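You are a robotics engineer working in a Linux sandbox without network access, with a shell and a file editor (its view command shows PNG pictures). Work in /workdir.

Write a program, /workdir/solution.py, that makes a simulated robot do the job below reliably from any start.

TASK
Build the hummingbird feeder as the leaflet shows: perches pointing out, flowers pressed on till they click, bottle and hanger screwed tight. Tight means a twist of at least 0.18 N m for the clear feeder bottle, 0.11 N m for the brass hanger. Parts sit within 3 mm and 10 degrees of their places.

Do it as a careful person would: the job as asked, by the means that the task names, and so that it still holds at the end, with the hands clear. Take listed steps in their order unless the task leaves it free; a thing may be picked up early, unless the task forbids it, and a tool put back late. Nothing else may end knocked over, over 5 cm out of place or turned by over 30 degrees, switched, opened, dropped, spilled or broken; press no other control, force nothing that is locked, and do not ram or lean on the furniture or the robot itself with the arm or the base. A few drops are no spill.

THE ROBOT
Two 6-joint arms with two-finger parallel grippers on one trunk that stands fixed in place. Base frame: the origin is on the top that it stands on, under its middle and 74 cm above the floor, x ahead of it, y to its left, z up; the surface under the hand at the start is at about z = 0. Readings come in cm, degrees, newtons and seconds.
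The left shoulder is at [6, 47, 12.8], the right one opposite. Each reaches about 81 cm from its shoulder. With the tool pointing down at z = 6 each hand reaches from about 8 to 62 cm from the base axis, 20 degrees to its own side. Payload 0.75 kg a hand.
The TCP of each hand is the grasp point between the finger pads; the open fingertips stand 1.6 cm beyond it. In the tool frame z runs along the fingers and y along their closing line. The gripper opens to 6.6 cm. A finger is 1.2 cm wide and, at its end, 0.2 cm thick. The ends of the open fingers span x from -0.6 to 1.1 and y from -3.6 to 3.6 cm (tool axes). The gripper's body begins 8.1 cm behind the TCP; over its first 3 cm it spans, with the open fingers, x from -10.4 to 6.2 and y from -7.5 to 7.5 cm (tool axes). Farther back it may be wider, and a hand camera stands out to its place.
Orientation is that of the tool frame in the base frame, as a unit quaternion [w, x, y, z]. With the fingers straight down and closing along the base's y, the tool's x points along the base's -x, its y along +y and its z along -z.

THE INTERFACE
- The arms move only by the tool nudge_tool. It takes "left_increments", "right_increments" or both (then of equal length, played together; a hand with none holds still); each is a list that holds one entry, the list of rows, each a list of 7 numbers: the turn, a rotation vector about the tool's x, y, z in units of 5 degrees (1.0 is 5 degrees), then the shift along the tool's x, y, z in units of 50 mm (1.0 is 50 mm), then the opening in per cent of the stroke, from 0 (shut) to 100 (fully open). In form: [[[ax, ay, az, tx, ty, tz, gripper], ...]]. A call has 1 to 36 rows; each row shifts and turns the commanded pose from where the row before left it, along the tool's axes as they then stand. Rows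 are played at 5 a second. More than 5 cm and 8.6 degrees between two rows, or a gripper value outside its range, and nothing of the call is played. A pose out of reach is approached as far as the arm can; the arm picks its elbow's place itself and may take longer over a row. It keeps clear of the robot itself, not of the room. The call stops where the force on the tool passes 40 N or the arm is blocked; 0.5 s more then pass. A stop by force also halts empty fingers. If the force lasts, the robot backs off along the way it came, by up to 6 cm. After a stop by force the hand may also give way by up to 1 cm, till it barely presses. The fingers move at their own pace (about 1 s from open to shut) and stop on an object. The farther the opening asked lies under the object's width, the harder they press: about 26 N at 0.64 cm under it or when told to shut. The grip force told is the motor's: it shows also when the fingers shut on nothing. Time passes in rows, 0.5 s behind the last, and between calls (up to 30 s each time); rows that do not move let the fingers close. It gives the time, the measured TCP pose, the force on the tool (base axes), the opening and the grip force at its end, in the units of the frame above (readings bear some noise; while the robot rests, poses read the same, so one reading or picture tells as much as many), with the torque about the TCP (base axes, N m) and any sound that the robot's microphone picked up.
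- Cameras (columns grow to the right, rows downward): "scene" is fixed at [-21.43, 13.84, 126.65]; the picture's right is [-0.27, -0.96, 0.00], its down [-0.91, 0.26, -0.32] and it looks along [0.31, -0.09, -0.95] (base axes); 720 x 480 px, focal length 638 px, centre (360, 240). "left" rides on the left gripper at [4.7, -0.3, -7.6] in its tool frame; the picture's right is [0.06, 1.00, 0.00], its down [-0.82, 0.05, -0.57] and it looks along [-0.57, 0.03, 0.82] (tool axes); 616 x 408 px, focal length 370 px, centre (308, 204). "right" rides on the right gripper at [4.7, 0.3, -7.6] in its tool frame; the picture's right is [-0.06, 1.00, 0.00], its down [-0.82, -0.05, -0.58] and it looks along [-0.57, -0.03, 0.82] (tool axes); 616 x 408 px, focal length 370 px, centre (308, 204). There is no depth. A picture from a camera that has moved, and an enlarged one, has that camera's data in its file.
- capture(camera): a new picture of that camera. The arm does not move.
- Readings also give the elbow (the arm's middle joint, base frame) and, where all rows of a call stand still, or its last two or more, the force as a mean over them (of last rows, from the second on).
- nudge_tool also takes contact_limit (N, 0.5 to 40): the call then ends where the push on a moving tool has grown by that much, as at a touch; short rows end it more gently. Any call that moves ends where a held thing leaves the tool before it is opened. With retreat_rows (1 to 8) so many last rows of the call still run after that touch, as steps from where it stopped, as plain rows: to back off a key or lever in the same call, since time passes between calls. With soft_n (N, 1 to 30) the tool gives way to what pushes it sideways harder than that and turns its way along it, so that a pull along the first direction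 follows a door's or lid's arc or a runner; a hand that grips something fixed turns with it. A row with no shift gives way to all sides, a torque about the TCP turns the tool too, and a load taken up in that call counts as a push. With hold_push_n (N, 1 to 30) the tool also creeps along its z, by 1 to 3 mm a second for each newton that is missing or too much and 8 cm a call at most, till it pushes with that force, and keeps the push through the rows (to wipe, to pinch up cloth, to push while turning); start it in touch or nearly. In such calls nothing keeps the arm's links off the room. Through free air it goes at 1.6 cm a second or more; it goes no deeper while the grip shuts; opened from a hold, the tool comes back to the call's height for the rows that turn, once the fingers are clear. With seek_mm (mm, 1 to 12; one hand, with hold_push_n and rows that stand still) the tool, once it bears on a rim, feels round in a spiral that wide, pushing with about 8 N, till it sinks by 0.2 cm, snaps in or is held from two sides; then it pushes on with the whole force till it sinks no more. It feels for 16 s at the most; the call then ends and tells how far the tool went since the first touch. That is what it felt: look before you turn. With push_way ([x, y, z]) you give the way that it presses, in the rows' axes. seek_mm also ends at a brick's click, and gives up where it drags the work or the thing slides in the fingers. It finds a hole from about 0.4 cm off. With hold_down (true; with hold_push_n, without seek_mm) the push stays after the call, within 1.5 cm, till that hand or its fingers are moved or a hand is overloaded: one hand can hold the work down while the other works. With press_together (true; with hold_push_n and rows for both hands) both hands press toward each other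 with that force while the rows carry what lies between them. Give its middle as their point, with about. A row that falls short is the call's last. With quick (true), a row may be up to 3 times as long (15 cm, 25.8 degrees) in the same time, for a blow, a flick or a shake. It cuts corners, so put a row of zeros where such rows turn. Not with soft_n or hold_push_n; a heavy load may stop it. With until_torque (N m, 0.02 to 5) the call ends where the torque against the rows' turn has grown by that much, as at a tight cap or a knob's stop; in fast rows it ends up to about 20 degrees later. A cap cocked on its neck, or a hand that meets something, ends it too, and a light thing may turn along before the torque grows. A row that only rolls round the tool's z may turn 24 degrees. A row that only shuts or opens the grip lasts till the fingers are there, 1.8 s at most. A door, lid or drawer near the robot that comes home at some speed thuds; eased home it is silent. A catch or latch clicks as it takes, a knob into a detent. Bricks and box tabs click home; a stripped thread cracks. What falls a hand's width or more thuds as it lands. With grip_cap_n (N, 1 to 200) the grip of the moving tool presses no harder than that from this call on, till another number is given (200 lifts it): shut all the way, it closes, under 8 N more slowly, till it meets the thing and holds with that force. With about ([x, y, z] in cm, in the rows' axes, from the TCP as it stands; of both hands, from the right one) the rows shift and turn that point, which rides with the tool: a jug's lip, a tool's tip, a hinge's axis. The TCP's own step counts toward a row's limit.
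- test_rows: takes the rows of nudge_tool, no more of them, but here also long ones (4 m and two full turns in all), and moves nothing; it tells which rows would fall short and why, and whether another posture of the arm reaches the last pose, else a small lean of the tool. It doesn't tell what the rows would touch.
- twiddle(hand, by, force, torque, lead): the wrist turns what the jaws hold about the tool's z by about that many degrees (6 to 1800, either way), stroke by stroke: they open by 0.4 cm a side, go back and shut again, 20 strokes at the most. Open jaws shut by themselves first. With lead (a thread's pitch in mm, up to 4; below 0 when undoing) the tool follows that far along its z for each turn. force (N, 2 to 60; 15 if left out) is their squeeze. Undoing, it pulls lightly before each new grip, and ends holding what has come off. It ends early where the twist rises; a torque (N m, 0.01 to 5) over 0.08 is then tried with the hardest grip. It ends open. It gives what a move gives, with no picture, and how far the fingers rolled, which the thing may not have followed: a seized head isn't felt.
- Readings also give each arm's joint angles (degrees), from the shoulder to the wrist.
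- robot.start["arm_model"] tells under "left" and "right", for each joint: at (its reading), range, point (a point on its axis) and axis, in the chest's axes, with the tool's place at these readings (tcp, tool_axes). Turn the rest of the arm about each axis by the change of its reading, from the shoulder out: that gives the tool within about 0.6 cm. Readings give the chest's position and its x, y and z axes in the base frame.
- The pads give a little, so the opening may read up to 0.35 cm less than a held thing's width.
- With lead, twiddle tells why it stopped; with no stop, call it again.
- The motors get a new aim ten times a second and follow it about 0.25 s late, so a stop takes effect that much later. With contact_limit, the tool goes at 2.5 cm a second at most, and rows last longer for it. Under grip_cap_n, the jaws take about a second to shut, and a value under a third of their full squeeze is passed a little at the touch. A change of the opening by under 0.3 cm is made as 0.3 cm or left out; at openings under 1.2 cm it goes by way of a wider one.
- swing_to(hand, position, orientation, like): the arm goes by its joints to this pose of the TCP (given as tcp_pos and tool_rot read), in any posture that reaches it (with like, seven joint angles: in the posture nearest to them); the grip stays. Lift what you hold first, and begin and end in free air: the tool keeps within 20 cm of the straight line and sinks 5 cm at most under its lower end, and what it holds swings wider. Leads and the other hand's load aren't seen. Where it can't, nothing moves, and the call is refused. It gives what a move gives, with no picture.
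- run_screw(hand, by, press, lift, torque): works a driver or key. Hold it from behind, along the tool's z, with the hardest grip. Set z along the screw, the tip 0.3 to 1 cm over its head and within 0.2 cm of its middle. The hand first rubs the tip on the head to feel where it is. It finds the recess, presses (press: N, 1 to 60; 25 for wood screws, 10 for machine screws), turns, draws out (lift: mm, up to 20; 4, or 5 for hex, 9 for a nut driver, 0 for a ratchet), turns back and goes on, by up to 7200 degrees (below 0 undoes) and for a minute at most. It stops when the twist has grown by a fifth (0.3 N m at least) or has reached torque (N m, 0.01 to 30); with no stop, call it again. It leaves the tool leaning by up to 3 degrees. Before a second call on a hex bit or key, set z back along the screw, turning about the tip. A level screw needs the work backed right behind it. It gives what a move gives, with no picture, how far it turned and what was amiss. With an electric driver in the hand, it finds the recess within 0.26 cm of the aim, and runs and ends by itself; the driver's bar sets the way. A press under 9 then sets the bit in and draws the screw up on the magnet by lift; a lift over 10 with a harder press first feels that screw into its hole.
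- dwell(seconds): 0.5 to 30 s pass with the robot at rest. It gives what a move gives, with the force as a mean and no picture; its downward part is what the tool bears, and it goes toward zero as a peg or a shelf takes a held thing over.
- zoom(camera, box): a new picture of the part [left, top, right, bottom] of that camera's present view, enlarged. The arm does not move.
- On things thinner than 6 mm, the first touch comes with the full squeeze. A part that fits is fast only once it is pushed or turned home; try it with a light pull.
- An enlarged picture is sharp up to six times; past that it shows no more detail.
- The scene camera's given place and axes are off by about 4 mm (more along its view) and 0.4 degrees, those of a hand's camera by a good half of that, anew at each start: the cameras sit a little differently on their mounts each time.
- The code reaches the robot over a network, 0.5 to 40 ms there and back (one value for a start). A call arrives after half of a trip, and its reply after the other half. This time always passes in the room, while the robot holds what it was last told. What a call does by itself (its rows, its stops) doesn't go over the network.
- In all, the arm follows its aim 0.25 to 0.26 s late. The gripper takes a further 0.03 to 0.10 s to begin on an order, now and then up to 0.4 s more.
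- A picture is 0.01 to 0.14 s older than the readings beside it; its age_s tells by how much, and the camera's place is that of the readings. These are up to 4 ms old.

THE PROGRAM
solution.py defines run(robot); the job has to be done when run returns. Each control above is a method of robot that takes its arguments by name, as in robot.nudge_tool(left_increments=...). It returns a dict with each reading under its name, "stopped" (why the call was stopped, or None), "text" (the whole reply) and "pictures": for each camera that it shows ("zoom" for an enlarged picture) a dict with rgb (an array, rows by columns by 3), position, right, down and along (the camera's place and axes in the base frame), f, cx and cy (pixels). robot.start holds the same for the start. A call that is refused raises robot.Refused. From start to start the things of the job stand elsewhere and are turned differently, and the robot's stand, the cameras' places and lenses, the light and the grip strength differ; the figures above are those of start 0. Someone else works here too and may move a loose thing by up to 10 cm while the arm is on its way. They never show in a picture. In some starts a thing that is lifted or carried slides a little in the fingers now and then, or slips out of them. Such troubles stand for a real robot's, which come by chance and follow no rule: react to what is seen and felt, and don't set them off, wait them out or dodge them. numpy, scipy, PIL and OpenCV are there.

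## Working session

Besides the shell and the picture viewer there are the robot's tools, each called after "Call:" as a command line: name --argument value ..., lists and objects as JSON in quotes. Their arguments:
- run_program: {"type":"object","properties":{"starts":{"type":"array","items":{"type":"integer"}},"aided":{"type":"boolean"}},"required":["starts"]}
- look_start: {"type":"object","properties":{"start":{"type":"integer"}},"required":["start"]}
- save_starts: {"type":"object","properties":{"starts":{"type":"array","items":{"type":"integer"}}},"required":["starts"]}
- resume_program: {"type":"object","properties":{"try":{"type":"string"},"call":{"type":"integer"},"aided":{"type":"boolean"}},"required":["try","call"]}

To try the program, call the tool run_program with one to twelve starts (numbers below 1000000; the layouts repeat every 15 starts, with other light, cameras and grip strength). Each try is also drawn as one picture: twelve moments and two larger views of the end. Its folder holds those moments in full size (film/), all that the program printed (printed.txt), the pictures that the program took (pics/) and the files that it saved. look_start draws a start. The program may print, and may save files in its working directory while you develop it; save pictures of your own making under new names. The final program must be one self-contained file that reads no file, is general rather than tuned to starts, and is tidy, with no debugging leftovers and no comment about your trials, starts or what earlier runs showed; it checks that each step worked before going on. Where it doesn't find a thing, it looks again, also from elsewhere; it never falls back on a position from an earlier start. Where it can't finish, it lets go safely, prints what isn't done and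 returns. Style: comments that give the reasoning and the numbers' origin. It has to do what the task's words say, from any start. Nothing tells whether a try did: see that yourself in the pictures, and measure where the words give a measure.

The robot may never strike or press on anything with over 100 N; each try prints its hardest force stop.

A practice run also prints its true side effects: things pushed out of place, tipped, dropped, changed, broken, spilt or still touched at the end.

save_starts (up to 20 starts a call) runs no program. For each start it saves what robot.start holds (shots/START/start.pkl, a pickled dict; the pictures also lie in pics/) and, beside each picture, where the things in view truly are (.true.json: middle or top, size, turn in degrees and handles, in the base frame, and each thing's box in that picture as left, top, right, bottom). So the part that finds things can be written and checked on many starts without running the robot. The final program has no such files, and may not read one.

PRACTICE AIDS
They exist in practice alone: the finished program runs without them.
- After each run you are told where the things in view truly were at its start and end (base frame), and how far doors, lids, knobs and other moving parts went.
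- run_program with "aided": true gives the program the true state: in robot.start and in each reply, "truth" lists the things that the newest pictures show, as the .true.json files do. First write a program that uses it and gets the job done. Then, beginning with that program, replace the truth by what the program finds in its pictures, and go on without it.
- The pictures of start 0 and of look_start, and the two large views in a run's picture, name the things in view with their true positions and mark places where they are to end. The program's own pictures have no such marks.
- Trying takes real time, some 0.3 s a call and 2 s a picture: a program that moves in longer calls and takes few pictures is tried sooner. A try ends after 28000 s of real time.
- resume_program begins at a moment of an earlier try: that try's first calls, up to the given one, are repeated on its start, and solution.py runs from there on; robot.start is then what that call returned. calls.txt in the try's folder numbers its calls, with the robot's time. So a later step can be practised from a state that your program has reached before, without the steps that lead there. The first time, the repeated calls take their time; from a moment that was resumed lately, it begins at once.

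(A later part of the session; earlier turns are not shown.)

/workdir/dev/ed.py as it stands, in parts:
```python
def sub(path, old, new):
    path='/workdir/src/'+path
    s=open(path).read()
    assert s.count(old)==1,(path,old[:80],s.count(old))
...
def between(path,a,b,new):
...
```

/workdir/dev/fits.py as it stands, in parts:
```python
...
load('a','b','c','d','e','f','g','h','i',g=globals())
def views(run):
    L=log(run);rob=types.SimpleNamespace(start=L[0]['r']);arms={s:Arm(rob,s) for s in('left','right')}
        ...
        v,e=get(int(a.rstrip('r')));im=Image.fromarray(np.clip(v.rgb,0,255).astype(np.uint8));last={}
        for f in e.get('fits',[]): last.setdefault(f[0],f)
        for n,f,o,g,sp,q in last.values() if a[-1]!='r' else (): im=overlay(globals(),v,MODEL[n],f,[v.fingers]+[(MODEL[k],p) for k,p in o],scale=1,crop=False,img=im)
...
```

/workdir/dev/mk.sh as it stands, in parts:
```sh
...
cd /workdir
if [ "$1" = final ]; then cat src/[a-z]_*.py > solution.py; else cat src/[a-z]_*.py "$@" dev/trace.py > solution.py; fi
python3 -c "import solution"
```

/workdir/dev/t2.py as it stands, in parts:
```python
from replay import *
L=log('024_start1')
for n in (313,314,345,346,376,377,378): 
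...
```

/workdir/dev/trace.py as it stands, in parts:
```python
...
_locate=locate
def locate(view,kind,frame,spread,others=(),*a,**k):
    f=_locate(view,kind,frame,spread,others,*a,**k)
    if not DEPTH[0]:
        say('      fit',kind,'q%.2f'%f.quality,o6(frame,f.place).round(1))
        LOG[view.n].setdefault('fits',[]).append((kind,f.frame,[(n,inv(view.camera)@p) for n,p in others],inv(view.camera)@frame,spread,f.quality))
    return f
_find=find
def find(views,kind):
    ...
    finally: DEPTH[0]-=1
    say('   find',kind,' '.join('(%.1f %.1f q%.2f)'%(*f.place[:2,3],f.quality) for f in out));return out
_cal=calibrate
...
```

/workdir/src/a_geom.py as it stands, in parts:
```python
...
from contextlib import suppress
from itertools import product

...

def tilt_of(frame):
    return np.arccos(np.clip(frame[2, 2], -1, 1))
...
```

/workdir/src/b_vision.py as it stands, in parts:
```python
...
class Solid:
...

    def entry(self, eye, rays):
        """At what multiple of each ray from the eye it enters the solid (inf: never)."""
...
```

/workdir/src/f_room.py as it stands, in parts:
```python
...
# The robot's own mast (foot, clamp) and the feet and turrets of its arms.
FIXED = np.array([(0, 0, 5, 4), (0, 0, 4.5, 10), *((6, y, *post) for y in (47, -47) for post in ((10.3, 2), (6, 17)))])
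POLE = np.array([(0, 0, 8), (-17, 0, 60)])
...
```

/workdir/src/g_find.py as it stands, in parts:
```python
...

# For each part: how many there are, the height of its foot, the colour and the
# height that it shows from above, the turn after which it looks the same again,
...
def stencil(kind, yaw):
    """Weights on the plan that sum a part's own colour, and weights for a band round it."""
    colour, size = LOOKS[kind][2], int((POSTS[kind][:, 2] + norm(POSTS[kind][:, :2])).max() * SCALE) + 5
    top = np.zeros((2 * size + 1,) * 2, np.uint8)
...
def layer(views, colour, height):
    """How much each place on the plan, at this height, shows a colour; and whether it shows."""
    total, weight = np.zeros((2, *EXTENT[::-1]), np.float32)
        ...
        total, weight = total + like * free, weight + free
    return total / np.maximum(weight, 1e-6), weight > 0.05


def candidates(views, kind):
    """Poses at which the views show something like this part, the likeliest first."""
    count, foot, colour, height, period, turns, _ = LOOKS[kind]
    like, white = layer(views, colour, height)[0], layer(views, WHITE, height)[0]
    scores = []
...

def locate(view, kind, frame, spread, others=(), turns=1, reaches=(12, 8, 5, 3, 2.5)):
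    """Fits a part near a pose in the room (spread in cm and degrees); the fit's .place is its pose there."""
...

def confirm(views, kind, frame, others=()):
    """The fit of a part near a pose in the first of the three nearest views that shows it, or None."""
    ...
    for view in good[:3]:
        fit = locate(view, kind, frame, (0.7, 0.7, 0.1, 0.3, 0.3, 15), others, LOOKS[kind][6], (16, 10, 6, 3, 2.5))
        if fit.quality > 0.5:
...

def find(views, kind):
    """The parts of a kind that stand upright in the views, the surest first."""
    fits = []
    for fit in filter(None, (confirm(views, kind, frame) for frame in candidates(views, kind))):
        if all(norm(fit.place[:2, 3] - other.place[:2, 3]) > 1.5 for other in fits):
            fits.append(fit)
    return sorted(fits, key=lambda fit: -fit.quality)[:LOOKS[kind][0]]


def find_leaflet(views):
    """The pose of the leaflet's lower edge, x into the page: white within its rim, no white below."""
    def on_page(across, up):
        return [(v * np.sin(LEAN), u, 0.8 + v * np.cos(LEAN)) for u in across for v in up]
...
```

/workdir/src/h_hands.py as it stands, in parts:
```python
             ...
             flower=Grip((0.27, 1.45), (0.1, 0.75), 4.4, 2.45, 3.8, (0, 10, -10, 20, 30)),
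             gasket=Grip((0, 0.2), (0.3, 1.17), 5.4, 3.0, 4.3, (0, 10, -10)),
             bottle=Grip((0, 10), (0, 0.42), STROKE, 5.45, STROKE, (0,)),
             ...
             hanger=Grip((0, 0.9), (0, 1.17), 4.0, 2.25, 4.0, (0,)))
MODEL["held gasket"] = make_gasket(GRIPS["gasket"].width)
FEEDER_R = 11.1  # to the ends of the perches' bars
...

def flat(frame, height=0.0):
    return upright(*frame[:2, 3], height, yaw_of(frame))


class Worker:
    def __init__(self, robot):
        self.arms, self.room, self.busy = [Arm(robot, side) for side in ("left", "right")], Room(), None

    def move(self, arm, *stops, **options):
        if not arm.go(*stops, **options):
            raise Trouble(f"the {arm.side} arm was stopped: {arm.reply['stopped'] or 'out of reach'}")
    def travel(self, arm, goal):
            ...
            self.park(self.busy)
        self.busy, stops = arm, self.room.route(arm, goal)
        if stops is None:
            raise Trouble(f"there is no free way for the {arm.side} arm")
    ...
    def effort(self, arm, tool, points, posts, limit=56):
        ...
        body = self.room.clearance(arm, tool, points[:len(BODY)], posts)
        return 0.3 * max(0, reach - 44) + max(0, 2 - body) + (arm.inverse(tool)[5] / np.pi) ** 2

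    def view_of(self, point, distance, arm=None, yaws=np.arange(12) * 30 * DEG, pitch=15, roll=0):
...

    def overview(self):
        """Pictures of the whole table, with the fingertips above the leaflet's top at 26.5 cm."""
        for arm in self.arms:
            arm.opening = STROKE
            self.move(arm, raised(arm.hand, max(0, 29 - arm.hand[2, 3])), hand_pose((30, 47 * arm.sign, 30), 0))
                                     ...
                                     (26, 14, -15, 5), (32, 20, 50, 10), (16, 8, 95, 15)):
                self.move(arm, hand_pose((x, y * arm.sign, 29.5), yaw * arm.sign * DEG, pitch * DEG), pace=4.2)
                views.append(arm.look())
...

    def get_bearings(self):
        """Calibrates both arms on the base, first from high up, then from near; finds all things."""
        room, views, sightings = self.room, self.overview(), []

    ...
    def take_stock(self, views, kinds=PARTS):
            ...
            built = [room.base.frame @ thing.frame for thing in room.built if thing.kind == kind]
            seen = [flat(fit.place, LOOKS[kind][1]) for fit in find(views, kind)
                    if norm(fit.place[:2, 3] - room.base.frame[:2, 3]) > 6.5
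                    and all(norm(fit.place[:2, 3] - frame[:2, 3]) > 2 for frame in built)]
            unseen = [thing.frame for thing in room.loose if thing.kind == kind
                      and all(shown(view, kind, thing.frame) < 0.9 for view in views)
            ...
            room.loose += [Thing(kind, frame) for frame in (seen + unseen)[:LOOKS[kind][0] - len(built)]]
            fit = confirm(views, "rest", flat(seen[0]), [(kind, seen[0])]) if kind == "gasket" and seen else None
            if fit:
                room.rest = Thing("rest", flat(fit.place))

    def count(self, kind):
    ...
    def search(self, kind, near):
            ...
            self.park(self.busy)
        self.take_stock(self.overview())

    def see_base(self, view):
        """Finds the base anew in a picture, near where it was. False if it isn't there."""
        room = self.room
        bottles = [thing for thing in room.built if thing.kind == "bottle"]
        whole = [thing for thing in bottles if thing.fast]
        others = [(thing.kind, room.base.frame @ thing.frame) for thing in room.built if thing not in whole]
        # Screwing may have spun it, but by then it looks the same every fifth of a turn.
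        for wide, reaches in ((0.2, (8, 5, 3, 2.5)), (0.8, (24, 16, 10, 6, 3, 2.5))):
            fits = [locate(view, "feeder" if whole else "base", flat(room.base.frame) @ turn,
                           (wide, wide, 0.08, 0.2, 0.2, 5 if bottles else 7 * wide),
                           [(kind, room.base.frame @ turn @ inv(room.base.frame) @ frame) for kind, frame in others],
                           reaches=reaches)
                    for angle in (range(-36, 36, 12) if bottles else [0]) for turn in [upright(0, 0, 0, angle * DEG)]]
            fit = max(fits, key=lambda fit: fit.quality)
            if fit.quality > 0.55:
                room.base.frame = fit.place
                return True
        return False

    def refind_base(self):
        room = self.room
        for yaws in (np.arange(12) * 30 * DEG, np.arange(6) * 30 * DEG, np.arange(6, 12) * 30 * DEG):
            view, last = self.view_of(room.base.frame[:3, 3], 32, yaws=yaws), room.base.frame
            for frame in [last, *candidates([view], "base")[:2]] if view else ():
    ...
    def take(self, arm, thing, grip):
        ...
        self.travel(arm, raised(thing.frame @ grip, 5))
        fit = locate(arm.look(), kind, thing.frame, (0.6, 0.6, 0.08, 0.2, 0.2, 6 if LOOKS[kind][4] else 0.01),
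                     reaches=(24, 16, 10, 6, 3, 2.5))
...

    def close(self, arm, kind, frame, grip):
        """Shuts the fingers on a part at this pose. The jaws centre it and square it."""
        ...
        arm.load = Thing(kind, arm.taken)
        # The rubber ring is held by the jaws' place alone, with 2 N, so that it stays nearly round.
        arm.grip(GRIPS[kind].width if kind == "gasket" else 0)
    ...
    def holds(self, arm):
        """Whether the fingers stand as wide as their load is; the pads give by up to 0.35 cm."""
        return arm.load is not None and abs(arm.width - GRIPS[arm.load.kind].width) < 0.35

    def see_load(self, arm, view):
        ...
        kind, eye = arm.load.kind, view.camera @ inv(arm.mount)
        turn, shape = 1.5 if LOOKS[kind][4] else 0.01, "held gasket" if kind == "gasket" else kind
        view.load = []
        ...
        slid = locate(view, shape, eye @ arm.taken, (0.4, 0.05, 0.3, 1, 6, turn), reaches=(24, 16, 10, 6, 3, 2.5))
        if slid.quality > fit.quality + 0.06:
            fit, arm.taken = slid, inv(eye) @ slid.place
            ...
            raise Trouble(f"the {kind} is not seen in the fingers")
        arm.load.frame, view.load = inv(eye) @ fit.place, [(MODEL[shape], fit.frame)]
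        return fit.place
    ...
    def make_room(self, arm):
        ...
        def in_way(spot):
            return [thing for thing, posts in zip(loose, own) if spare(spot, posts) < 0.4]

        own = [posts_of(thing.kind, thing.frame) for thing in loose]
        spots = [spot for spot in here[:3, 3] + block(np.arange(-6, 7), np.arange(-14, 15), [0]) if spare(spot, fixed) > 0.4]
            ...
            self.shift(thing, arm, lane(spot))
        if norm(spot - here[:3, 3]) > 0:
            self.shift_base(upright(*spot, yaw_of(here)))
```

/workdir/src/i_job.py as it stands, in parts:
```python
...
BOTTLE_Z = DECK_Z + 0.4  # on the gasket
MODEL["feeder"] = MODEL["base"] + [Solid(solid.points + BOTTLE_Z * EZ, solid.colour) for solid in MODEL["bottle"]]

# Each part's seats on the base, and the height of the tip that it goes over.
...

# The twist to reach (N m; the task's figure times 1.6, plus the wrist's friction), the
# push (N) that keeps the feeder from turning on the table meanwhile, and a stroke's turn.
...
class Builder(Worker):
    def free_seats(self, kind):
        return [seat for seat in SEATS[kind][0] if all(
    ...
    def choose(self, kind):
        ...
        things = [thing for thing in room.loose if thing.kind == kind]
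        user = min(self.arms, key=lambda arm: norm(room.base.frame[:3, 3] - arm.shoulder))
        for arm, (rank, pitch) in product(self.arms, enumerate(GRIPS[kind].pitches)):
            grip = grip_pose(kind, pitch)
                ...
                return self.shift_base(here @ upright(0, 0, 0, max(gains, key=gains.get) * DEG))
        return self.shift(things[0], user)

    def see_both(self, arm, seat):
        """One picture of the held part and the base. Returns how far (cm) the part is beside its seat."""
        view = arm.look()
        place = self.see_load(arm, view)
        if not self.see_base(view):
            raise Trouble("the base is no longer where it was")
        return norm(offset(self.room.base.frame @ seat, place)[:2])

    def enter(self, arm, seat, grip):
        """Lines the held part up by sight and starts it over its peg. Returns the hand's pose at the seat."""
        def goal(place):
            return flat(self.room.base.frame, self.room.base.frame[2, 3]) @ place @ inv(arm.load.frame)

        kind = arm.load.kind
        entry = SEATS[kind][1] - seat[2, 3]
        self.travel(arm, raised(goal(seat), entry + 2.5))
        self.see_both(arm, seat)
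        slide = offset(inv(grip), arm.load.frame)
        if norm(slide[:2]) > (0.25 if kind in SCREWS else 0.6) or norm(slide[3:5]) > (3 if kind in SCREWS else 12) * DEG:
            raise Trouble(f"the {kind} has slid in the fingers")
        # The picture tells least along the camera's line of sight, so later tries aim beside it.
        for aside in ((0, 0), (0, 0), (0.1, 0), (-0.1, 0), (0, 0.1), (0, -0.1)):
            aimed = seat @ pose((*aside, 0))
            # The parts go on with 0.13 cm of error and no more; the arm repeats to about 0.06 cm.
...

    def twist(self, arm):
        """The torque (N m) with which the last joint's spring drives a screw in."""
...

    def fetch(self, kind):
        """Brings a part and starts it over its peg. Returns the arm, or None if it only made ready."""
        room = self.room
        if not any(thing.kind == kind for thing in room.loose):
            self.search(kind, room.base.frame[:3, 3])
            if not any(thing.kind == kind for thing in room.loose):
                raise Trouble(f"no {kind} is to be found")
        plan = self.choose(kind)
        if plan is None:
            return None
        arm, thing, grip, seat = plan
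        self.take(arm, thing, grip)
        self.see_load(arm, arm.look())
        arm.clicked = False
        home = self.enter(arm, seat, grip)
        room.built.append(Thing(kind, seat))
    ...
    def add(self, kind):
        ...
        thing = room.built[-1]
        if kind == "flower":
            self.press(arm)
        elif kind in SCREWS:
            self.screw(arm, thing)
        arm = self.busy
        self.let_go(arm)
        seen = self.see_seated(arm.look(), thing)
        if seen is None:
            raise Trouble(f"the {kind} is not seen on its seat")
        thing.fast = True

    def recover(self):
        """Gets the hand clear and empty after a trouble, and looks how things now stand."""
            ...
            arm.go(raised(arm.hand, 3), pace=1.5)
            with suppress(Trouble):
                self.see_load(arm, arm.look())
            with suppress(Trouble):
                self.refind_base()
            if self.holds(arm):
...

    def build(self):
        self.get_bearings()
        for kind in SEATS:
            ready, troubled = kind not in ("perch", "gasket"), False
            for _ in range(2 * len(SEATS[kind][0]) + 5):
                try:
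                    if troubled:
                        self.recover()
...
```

```bash
cd /workdir/dev; cat > e1.py <<'EOF'
from ed import *
sub('a_geom.py','from itertools import product','from copy import copy\nfrom itertools import product')
sub('b_vision.py','''    def entry(self, eye, rays):''','''    def moved(self, frame):
        out = copy(self)
        out.points, out.middle, out.planes = apply(frame, self.points), apply(frame, self.middle), self.planes @ inv(frame)
        return out

    def entry(self, eye, rays):''')
sub('f_room.py','((10.3, 2), (6, 17))','((10.3, 2), (7.5, 17))')

# finding
sub('g_find.py','''def candidates(views, kind):
    """Poses at which the views show something like this part, the likeliest first."""
    count, foot, colour, height, period, turns, _ = LOOKS[kind]
    like, white = layer(views, colour, height)[0], layer(views, WHITE, height)[0]''','''def candidates(views, kind, foot=0.0):
    """Poses at which the views show something like this part, the likeliest first."""
    count, colour, height, period, turns, _ = LOOKS[kind]
    like, white = layer(views, colour, foot + height), layer(views, WHITE, foot + height)''')
between('g_find.py','# For each part: how many','PARTS =','''Look = namedtuple("Look", "count colour height period stencils fits")

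# For each part: how many there are, the colour and the height that it shows from
# above, the turn after which it looks the same again (0: it is round), and at how
# many turns within that its shape is tried, and then its edges.
LOOKS = dict(base=Look(1, RED, 1.5, FIFTH, 9, 1), perch=Look(5, GREEN, 0.7, 2 * np.pi, 24, 1),
             flower=Look(5, YELLOW, 1.4, FIFTH, 1, 3), gasket=Look(1, DARK, 0.3, 0, 1, 1),
             bottle=Look(1, RED, 11, 0, 1, 1), cup=Look(1, RED, 1.4, 0, 1, 1),
             hanger=Look(1, BRASS, 1.2, np.pi, 1, 6), rest=Look(1, CLEAR, 0.8, np.pi, 1, 12))
''')
sub('g_find.py','colour, size = LOOKS[kind][2],','colour, size = LOOKS[kind].colour,')
sub('g_find.py','shows a colour; and whether it shows."""','shows a colour."""')
sub('g_find.py','1e-6), weight > 0.05','1e-6)')
between('g_find.py','def locate(','def confirm(','''def locate(view, kind, frame, spread, others=(), turns=1, reaches=(12, 8, 5, 3, 2.5), shape=None):
    """Fits a part near a pose in the room (spread in cm and degrees); the fit's .place is its pose there."""
    eye, spread = inv(view.camera), np.array(spread) * [1, 1, 1, DEG, DEG, DEG]
    others = [view.fingers, *view.load, *((MODEL[name], eye @ place) for name, place in others)]
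    guesses = [frame @ upright(0, 0, 0, (k - turns // 2) * LOOKS[kind].period / turns) for k in range(turns)]
    fit = max((Fit(view, shape or MODEL[kind], eye @ guess, spread, others, reaches) for guess in guesses),
              key=lambda fit: fit.quality)
    fit.place = view.camera @ fit.frame
    return fit


''')
sub('g_find.py','others, LOOKS[kind][6], (16','others, LOOKS[kind].fits, (16')
between('g_find.py','def find(views','def find_leaflet','''def find(views, kind):
    """The poses of the parts of a kind that stand upright in the views, the surest first."""
    found = []
    for foot in (RIDGE_Z, 0) if kind == "gasket" else (0,):  # on its rest, or else fallen off it
        fits = [] if found else filter(None, (confirm(views, kind, frame) for frame in candidates(views, kind, foot)))
        for fit in sorted(fits, key=lambda fit: -fit.quality):
            if all(norm(fit.place[:2, 3] - other[:2, 3]) > 1.5 for other in found):
                found.append(flat(fit.place, foot))
    return found


''')
sub('a_geom.py','def tilt_of(frame):','''def flat(frame, height=0.0):
    return upright(*frame[:2, 3], height, yaw_of(frame))


def tilt_of(frame):''')
sub('h_hands.py','''def flat(frame, height=0.0):
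    return upright(*frame[:2, 3], height, yaw_of(frame))


''','')
import re
for f in ('h_hands.py','i_job.py'):
    p='/workdir/src/'+f;s=open(p).read()
    s=re.sub(r'(LOOKS\[[\w.]+\])\[4\]',r'\1.period',s);s=re.sub(r'(LOOKS\[[\w.]+\])\[0\]',r'\1.count',s)
    open(p,'w').write(s)

# hands
sub('h_hands.py','5.4, 3.0, 4.3,','5.4, 2.6, 4.3,')
sub('h_hands.py','MODEL["held gasket"] = make_gasket(GRIPS["gasket"].width)','HELD = dict(MODEL, gasket=make_gasket(GRIPS["gasket"].width))')
sub('h_hands.py','''Room(), None

''','''Room(), None
        self.tried, self.mishaps = None, []  # the last (arm, pose) gone to, and those where trouble followed

''')
sub('h_hands.py','''        self.busy, stops = arm, self.room.route(arm, goal)
''','''        self.busy, self.tried, stops = arm, (arm, goal), self.room.route(arm, goal)
''')
sub('h_hands.py','''        return 0.3 * max(0, reach - 44) + max(0, 2 - body) + (arm.inverse(tool)[5] / np.pi) ** 2
''','''        failed = sum(one is arm and norm((other - tool)[:2, 3]) < 3 and norm(offset(other, tool)[3:]) < 8 * DEG
                     for one, other in self.mishaps)
        return 0.3 * max(0, reach - 44) + max(0, 2 - body) + (arm.inverse(tool)[5] / np.pi) ** 2 + failed ** 2
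''')
between('h_hands.py','            seen = [flat(fit.place, LOOKS','            unseen =','''            seen = [frame for frame in find(views, kind) if norm(frame[:2, 3] - room.base.frame[:2, 3]) > 6.5
                    and all(norm(frame[:2, 3] - other[:2, 3]) > 2 for other in built)]
''')
sub('h_hands.py','''            fit = confirm(views, "rest", flat(seen[0]), [(kind, seen[0])]) if kind == "gasket" and seen else None
            if fit:
                room.rest = Thing("rest", flat(fit.place))
''','''            for frame in seen:
                fit = confirm(views, "rest", flat(frame), [(kind, frame)]) if frame[2, 3] else None
                room.rest = Thing("rest", flat(fit.place)) if fit else room.rest
''')
between('h_hands.py','    def see_base(','    def refind_base','''    def see_base(self, view):
        """Finds the base anew in a picture, near where it was. False if it isn't there.

        The bottle hides much of it; from then on, all that is fixed to it counts too.
        Screwing may spin it, but by then it looks the same every fifth of a turn.
        """
        room, frame = self.room, flat(self.room.base.frame)
        screwed = any(thing.kind == "bottle" for thing in room.built)
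        fixed = [thing for thing in room.built if screwed and thing.fast and thing.kind in ("perch", "flower", "bottle")]
        shape = MODEL["base"] + [solid.moved(thing.frame) for thing in fixed for solid in MODEL[thing.kind]]
        for wide in (False, True, False):
            spread, reaches = (0.8, (24, 16, 10, 6, 3)) if wide else (0.2, (8, 5, 3, 2.5))
            fit = locate(view, "base", frame, (spread, spread, 0.08, 0.2, 0.2, 5 if screwed else 7 * spread),
                         [(thing.kind, frame @ thing.frame) for thing in room.built if thing not in fixed],
                         6 if screwed else 1, reaches, shape)
            if wide:
                frame = flat(fit.place)
            elif fit.quality > 0.55:
                room.base.frame = fit.place
                return True
        return False

''')
between('h_hands.py','        fit = locate(arm.look(), kind, thing.frame, (0.6','    def close(','''        view = arm.look()
        fit = locate(view, kind, thing.frame, (0.6, 0.6, 0.08, 0.2, 0.2, 6 if LOOKS[kind].period else 0.01),
                     reaches=(24, 16, 10, 6, 3, 2.5))
        if fit.quality < 0.55:
            room.loose.remove(thing)
            self.take_stock([view], [kind])
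            self.move(arm, raised(arm.hand, 3))
            if self.count(kind) < LOOKS[kind].count:
                self.search(kind, thing.frame[:3, 3])
            raise Trouble(f"the {kind} is no longer where it was")
        thing.frame = flat(fit.place, fit.place[2, 3])
        goal = thing.frame @ grip
        goal = raised(goal, max(0, 0.06 - apply(goal, (0, 0, 1.62))[2]))  # the fingertips stay off the table
        self.move(arm, raised(goal, 2.2))
        if not arm.approach(goal, 0.15, 2):
            raise Trouble(f"the hand met something on its way to the {kind}")
        room.loose.remove(thing)
        self.close(arm, kind, thing.frame, grip)
        self.move(arm, raised(arm.goal, 3), pace=1.5)

''')
sub('h_hands.py','with 2 N, so','with 3 N, so')
sub('h_hands.py','''        return arm.load is not None and abs(''','''        if arm.load and arm.load.kind == "gasket":
            return arm.reply[arm.side + "_grasp_force"] > 1
        return arm.load is not None and abs(''')
between('h_hands.py','        turn, shape = 1.5','        if slid.quality','''        turn, shape, view.load = 1.5 if LOOKS[kind].period else 0.01, HELD[kind], []
        fit, slid = (locate(view, kind, eye @ arm.taken, spread, reaches=reaches, shape=shape) for spread, reaches in (
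            ((0.1, 0.04, 0.05, 0.7, 1.2, turn), (8, 5, 3, 2.5)), ((0.4, 0.05, 0.3, 1, 6, turn), (24, 16, 10, 6, 3, 2.5))))
''')
sub('h_hands.py','[(MODEL[shape], fit.frame)]','[(shape, fit.frame)]')
between('h_hands.py','        own = [posts_of','        if norm(spot - here[:3, 3]) > 0:','''        def cost(spot):
            """In the same coin as effort(). Past 50 cm from the shoulder the arm is too weak for screwing."""
            reach, way = norm((spot - arm.shoulder)[:2]), norm(spot - here[:3, 3])
            return (0.5 * max(0, reach - 46) + 3 * max(0, reach - 50.5) + max(0, 1.5 - spare(spot, fixed))
                    + sum(6 if thing.kind == "bottle" else 3 for thing in in_way(spot)) + 0.1 * way + (way > 0))

        own = [posts_of(thing.kind, thing.frame) for thing in loose]
        spots = here[:3, 3] + block(np.arange(-6, 7), np.arange(-14, 15), [0])
        spot = min((spot for spot in spots if spare(spot, fixed) > 0.4), default=here[:3, 3], key=cost)
        for thing in in_way(spot):
            self.shift(thing, self.nearest(thing.frame[:3, 3]), lane(spot))
''')
sub('h_hands.py','if spare(spot, posts) < 0.4]','if spare(spot, posts) < 0.4 * (thing.kind == "bottle")]')
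sub('h_hands.py','    def move(self, arm','''    def nearest(self, point):
        return min(self.arms, key=lambda arm: norm(point - arm.shoulder))

    def move(self, arm''')

# job
sub('i_job.py','''MODEL["feeder"] = MODEL["base"] + [Solid(solid.points + BOTTLE_Z * EZ, solid.colour) for solid in MODEL["bottle"]]
''','')
between('i_job.py','# The twist to reach','    def free_seats','''# By how much the twist has to rise (N m: the task's figure and three times the reading's
# scatter), the push (N) that keeps the feeder from turning on the table meanwhile, and
# the turns after which the thread is surely run down.
SCREWS = dict(bottle=(0.25, 20, 3), hanger=(0.17, 15, 4))


class Builder(Worker):
    def __init__(self, robot):
        super().__init__(robot)
        self.running, self.snug = [], 0  # of the present screw: twists while it ran; strokes since it sat down

''')
sub('i_job.py','''        user = min(self.arms, key=lambda arm: norm(room.base.frame[:3, 3] - arm.shoulder))
''','')
sub('i_job.py','self.shift(things[0], user)','self.shift(things[0], self.nearest(room.base.frame[:3, 3]))')
between('i_job.py','    def twist(','    def fetch(','''    def stroke(self, arm, thing):
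        """Turns a screw in by steps, as far as the wrist goes. True once it is tight.

        The push lends the feeder the friction on the table that bears the twist. Under a
        light one it spins before the thread comes to harm, so those steps can be long.
        The twist is read off the last joint's spring, to 0.02 N m. It holds that joint's
        friction too, so only the rise above its value in the running thread counts.
        """
        wanted, push, turns = SCREWS[thing.kind]
        self.snug = self.snug or int(len(self.running) > 18 * turns)
        angle, limit, push = (4 * DEG, wanted, min(push + 3 * (self.snug - 1), 26)) if self.snug else (20 * DEG, 0.07, 6)
        arm.lean(push)
        rises = [0.0]
        while len(rises) <= 20 and arm.joints[5] - angle > arm.range[0, 5] + 3 * DEG:
            if not arm.roll(angle) or not self.holds(arm):
                raise Trouble(f"the {thing.kind} can't be turned")
            thing.frame = upright(0, 0, thing.frame[2, 3], yaw_of(inv(self.room.base.frame) @ arm.hand @ arm.load.frame))
            twist, known = STIFFNESS[5] * wrap(arm.joints - arm.inverse(arm.aim))[5], self.running
            rises.append(twist - (min(np.median(known[-15:]), np.median(known[:8]) + 0.06) if len(known) > 4 else 0.16))
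            if min(rises[-2:]) > limit or rises[-1] > limit + 0.05:
                self.snug += 1
                return self.snug > 1
            self.running += [] if self.snug else [twist]
        # A twist that stays up means that the feeder spun; one that is gone, a false alarm.
        self.snug = self.snug + 1 if self.snug and np.median(rises[-5:]) > 0.06 else 0
        return False

''')
between('i_job.py','    def fetch(','        plan = self.choose','''    def fetch(self, kind):
        """Brings a part and starts it over its peg. Returns the arm, or None if it only made ready."""
        room = self.room
        if not any(thing.kind == kind for thing in room.loose):
            self.search(kind, room.base.frame[:3, 3])
        if not any(thing.kind == kind for thing in room.loose):
            for thing in (Thing(kind, seat) for seat in self.free_seats(kind)):
                view = self.view_of((room.base.frame @ thing.frame)[:3, 3], 20)
                if view and self.see_seated(view, thing) is not None:
                    return room.built.append(thing)
            raise Trouble(f"no {kind} is to be found")
''')
sub('i_job.py','''        arm.clicked = False
''','''        arm.clicked, self.running, self.snug = False, [], 0
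''')
sub('i_job.py','''        fit = locate(view, kind, room.base.frame @ thing.frame, (0.1, 0.1, 0.3, 1, 1, 6 if LOOKS[kind].period else 0.01), others)
''','''        fit = locate(view, kind, room.base.frame @ thing.frame, (0.1, 0.1, 0.3, 1, 1, 10 if LOOKS[kind].period else 0.01),
                     others, LOOKS[kind].fits)
''')
between('i_job.py','        if kind == "flower":\n            self.press','    def recover','''        if kind == "flower":
            self.press(arm)
        done = kind not in SCREWS or self.stroke(arm, thing)
        self.let_go(arm)
        seen = self.see_seated(arm.look(), thing)
        if seen is None:
            raise Trouble(f"the {kind} is not seen on its seat")
        if kind in SCREWS:
            thing.frame = upright(0, 0, thing.frame[2, 3], yaw_of(seen))
        thing.fast = done

''')
between('i_job.py','    def build(',None,'''    def prepare(self, kinds):
        """Makes room for the arm on whose side these parts lie."""
        places = [thing.frame[:3, 3] for thing in self.room.loose if thing.kind in kinds]
        self.make_room(self.nearest(np.mean(places or [self.room.base.frame[:3, 3]], axis=0)))

    def attempt(self, action, *arguments):
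        """Runs a step. After a trouble it clears up and returns False."""
        for again in range(4):
            try:
                self.tried = None
                action(*arguments)
                return not again
            except Trouble as trouble:
                print(f"Trouble: {trouble}.")
                self.mishaps += [self.tried] if self.tried else []
                action, arguments = self.recover, ()
        raise Trouble("the hand can't get clear")

    def build(self):
        with suppress(Trouble):
            self.get_bearings()
            self.ready = True
        for kind in SEATS:
            if kind in ("perch", "gasket"):
                any(self.attempt(self.prepare, PARTS[:2] if kind == "perch" else PARTS[2:]) for _ in range(3))
            troubles = 0
            for _ in range(30):
                if self.missing(kind) and troubles < 8:
                    troubles += not self.attempt(self.add, kind)
            if self.missing(kind):
                raise Trouble(f"the {kind} could not be built in")

    def withdraw(self):
        """Sets down what the hand still holds, straight below it, and parks the arm."""
        arm = self.busy
        if arm is None:
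            return
        if self.holds(arm):
            arm.go(raised(arm.hand, -(arm.hand @ arm.load.frame)[2, 3]), pace=0.4, contact_limit=12)
        if arm.load:
            self.let_go(arm)
        self.park(arm)


def run(robot):
    builder = Builder(robot)
    for stage in (builder.build, builder.withdraw):
        try:
            stage()
        except (Trouble, robot.Refused) as trouble:
            print(f"Stopped: {trouble}.")
    left = [f"{builder.missing(kind)} x {kind}" for kind in SEATS if builder.missing(kind)]
    print(f"Not built in: {', '.join(left)}." if left else "The feeder is built.")
''')
sub('i_job.py','''        with suppress(Trouble):
            self.get_bearings()
            self.ready = True
''','''        try:
            self.get_bearings()
        except Trouble as trouble:
            print(f"Trouble: {trouble}.")
            self.get_bearings(aside=5)
''')
sub('h_hands.py','def overview(self):','def overview(self, aside=0):')
sub('h_hands.py','''hand_pose((x, y * arm.sign, 29.5), yaw * arm.sign * DEG, pitch * DEG), pace=4.2)''','''hand_pose((x + aside, y * arm.sign, 29.5), (yaw + 3 * aside) * arm.sign * DEG, pitch * DEG),
                          pace=4.2)''')
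sub('h_hands.py','''        """Pictures of the whole table, with the fingertips above the leaflet's top at 26.5 cm."""
''','''        """Pictures of the whole table, with the fingertips above the leaflet's top at 26.5 cm."""
        self.busy = None
''')
sub('h_hands.py','def get_bearings(self):','def get_bearings(self, aside=0):')
sub('h_hands.py','self.room, self.overview(), []','self.room, self.overview(aside), []')
sub('h_hands.py','self.take_stock(self.overview())','self.take_stock(self.overview(aside=len(self.mishaps) % 3 * 3))')
EOF
python e1.py; cd ..; python - <<'EOF'
s=open('dev/trace.py').read()
s=s.replace("""def locate(view,kind,frame,spread,others=(),*a,**k):
    f=_locate(view,kind,frame,spread,others,*a,**k)
    if not DEPTH[0]:
""","""def locate(view,kind,frame,spread,others=(),*a,**k):
    f=_locate(view,kind,frame,spread,others,*a,**k)
    sh=k.get('shape',a[2] if len(a)>2 else None)
    if kind=='base' and sh and len(sh)>len(MODEL['base']): kind='feeder%d'%(len(sh)>len(MODEL['base'])+60)
    if kind=='gasket' and sh: kind='held gasket'
    if not DEPTH[0]:
""")
s=s.replace("'(%.1f %.1f q%.2f)'%(*f.place[:2,3],f.quality)","'(%.1f %.1f%s)'%(*f[:2,3],' up' if f[2,3] else '')")
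open('dev/trace.py','w').write(s)
s=open('dev/fits.py').read()
s=s.replace("def views(run):","""MODEL['held gasket']=HELD['gasket'];MODEL['feeder0']=MODEL['base']+[s.moved(f) for k in('perch','flower') for f in SEATS[k][0] for s in MODEL[k]];MODEL['feeder1']=MODEL['feeder0']+[s.moved(SEATS['bottle'][0][0]) for s in MODEL['bottle']]
def views(run):""").replace("last.setdefault(f[0],f)","last[f[0]]=max(last.get(f[0],f),f,key=lambda f:f[5])")
open('dev/fits.py','w').write(s)
EOF
dev/mk.sh; python -c "
import solution as s
print(len(s.MODEL['perch']),len(s.MODEL['flower']))"; python -m pyflakes solution.py 2>&1 | head; grep -n "LOOKS\[[a-z.]*\]\[" src/*.py
```

```text
4 8
python3.13: No module named pyflakes
```

```bash
cd /workdir/dev; python - <<'EOF'
from ed import *
sub('h_hands.py','(yaw + 3 * aside)','(yaw - 3 * aside)')
sub('i_job.py','contact_limit=12','contact_limit=20')
EOF
cat > t1.py <<'EOF'
from replay import *
import time,traceback
import fits as F
t=time.time()
try: B=replay('024_start1',330);print(B.arms[0].robot.n,[(x.kind,x.fast) for x in B.room.built],[x.kind for x in B.room.loose],B.room.rest)
except AssertionError as e: print('diverged',e)
print(time.time()-t)
L,get=F.views('024_start1')
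for n0,ns in ((537,(558,559,560,561,562,563,564,575,576,577,578,579,580)),(584,(640,641)),(646,(750,751,752))):
  for n in ns:
    if L[n]['call']!='capture': continue
    B=restore('024_start1',n0);v,e=get(n);t=time.time();b=B.room.base.frame.copy()
    v.fingers=(fingers(v.arm.width),v.fingers[1])
    ok=B.see_base(v);th=Thing('hanger',SEATS['hanger'][0][0]);B.room.built.append(th)
    s=B.see_seated(v,th) if ok else None
    print(n,ok,offset(b,B.room.base.frame)*[10,10,10,57,57,57],s is not None and (s[:3,3],yaw_of(s)/DEG),'%.1fs'%(time.time()-t))
EOF
python t1.py; nproc
```

```text
diverged (53, 'nudge_tool')
17.71165180206299
561 True [-0.04 -1.66 -0.48 -0.05  0.02  0.55] (array([-0.09,  0.03, 16.12]), np.float64(-77.12328552321755)) 2.1s
579 True [-5.9  -2.27 -0.49 -0.04  0.03  0.13] (array([-0.08,  0.03, 16.07]), np.float64(-81.21949223204798)) 2.3s
641 True [-3.   -3.48 -0.76 -0.01 -0.1   1.7 ] (array([-0.08,  0.02, 16.03]), np.float64(-48.07018412081077)) 2.5s
752 True [ 5.26 -1.11 -0.46  0.07 -0.11  2.44] (array([-0.07, -0.02, 15.89]), np.float64(-77.18922918913104)) 2.5s
2
```

```bash
cd /workdir; dev/mk.sh
```

```text
(no output)
```

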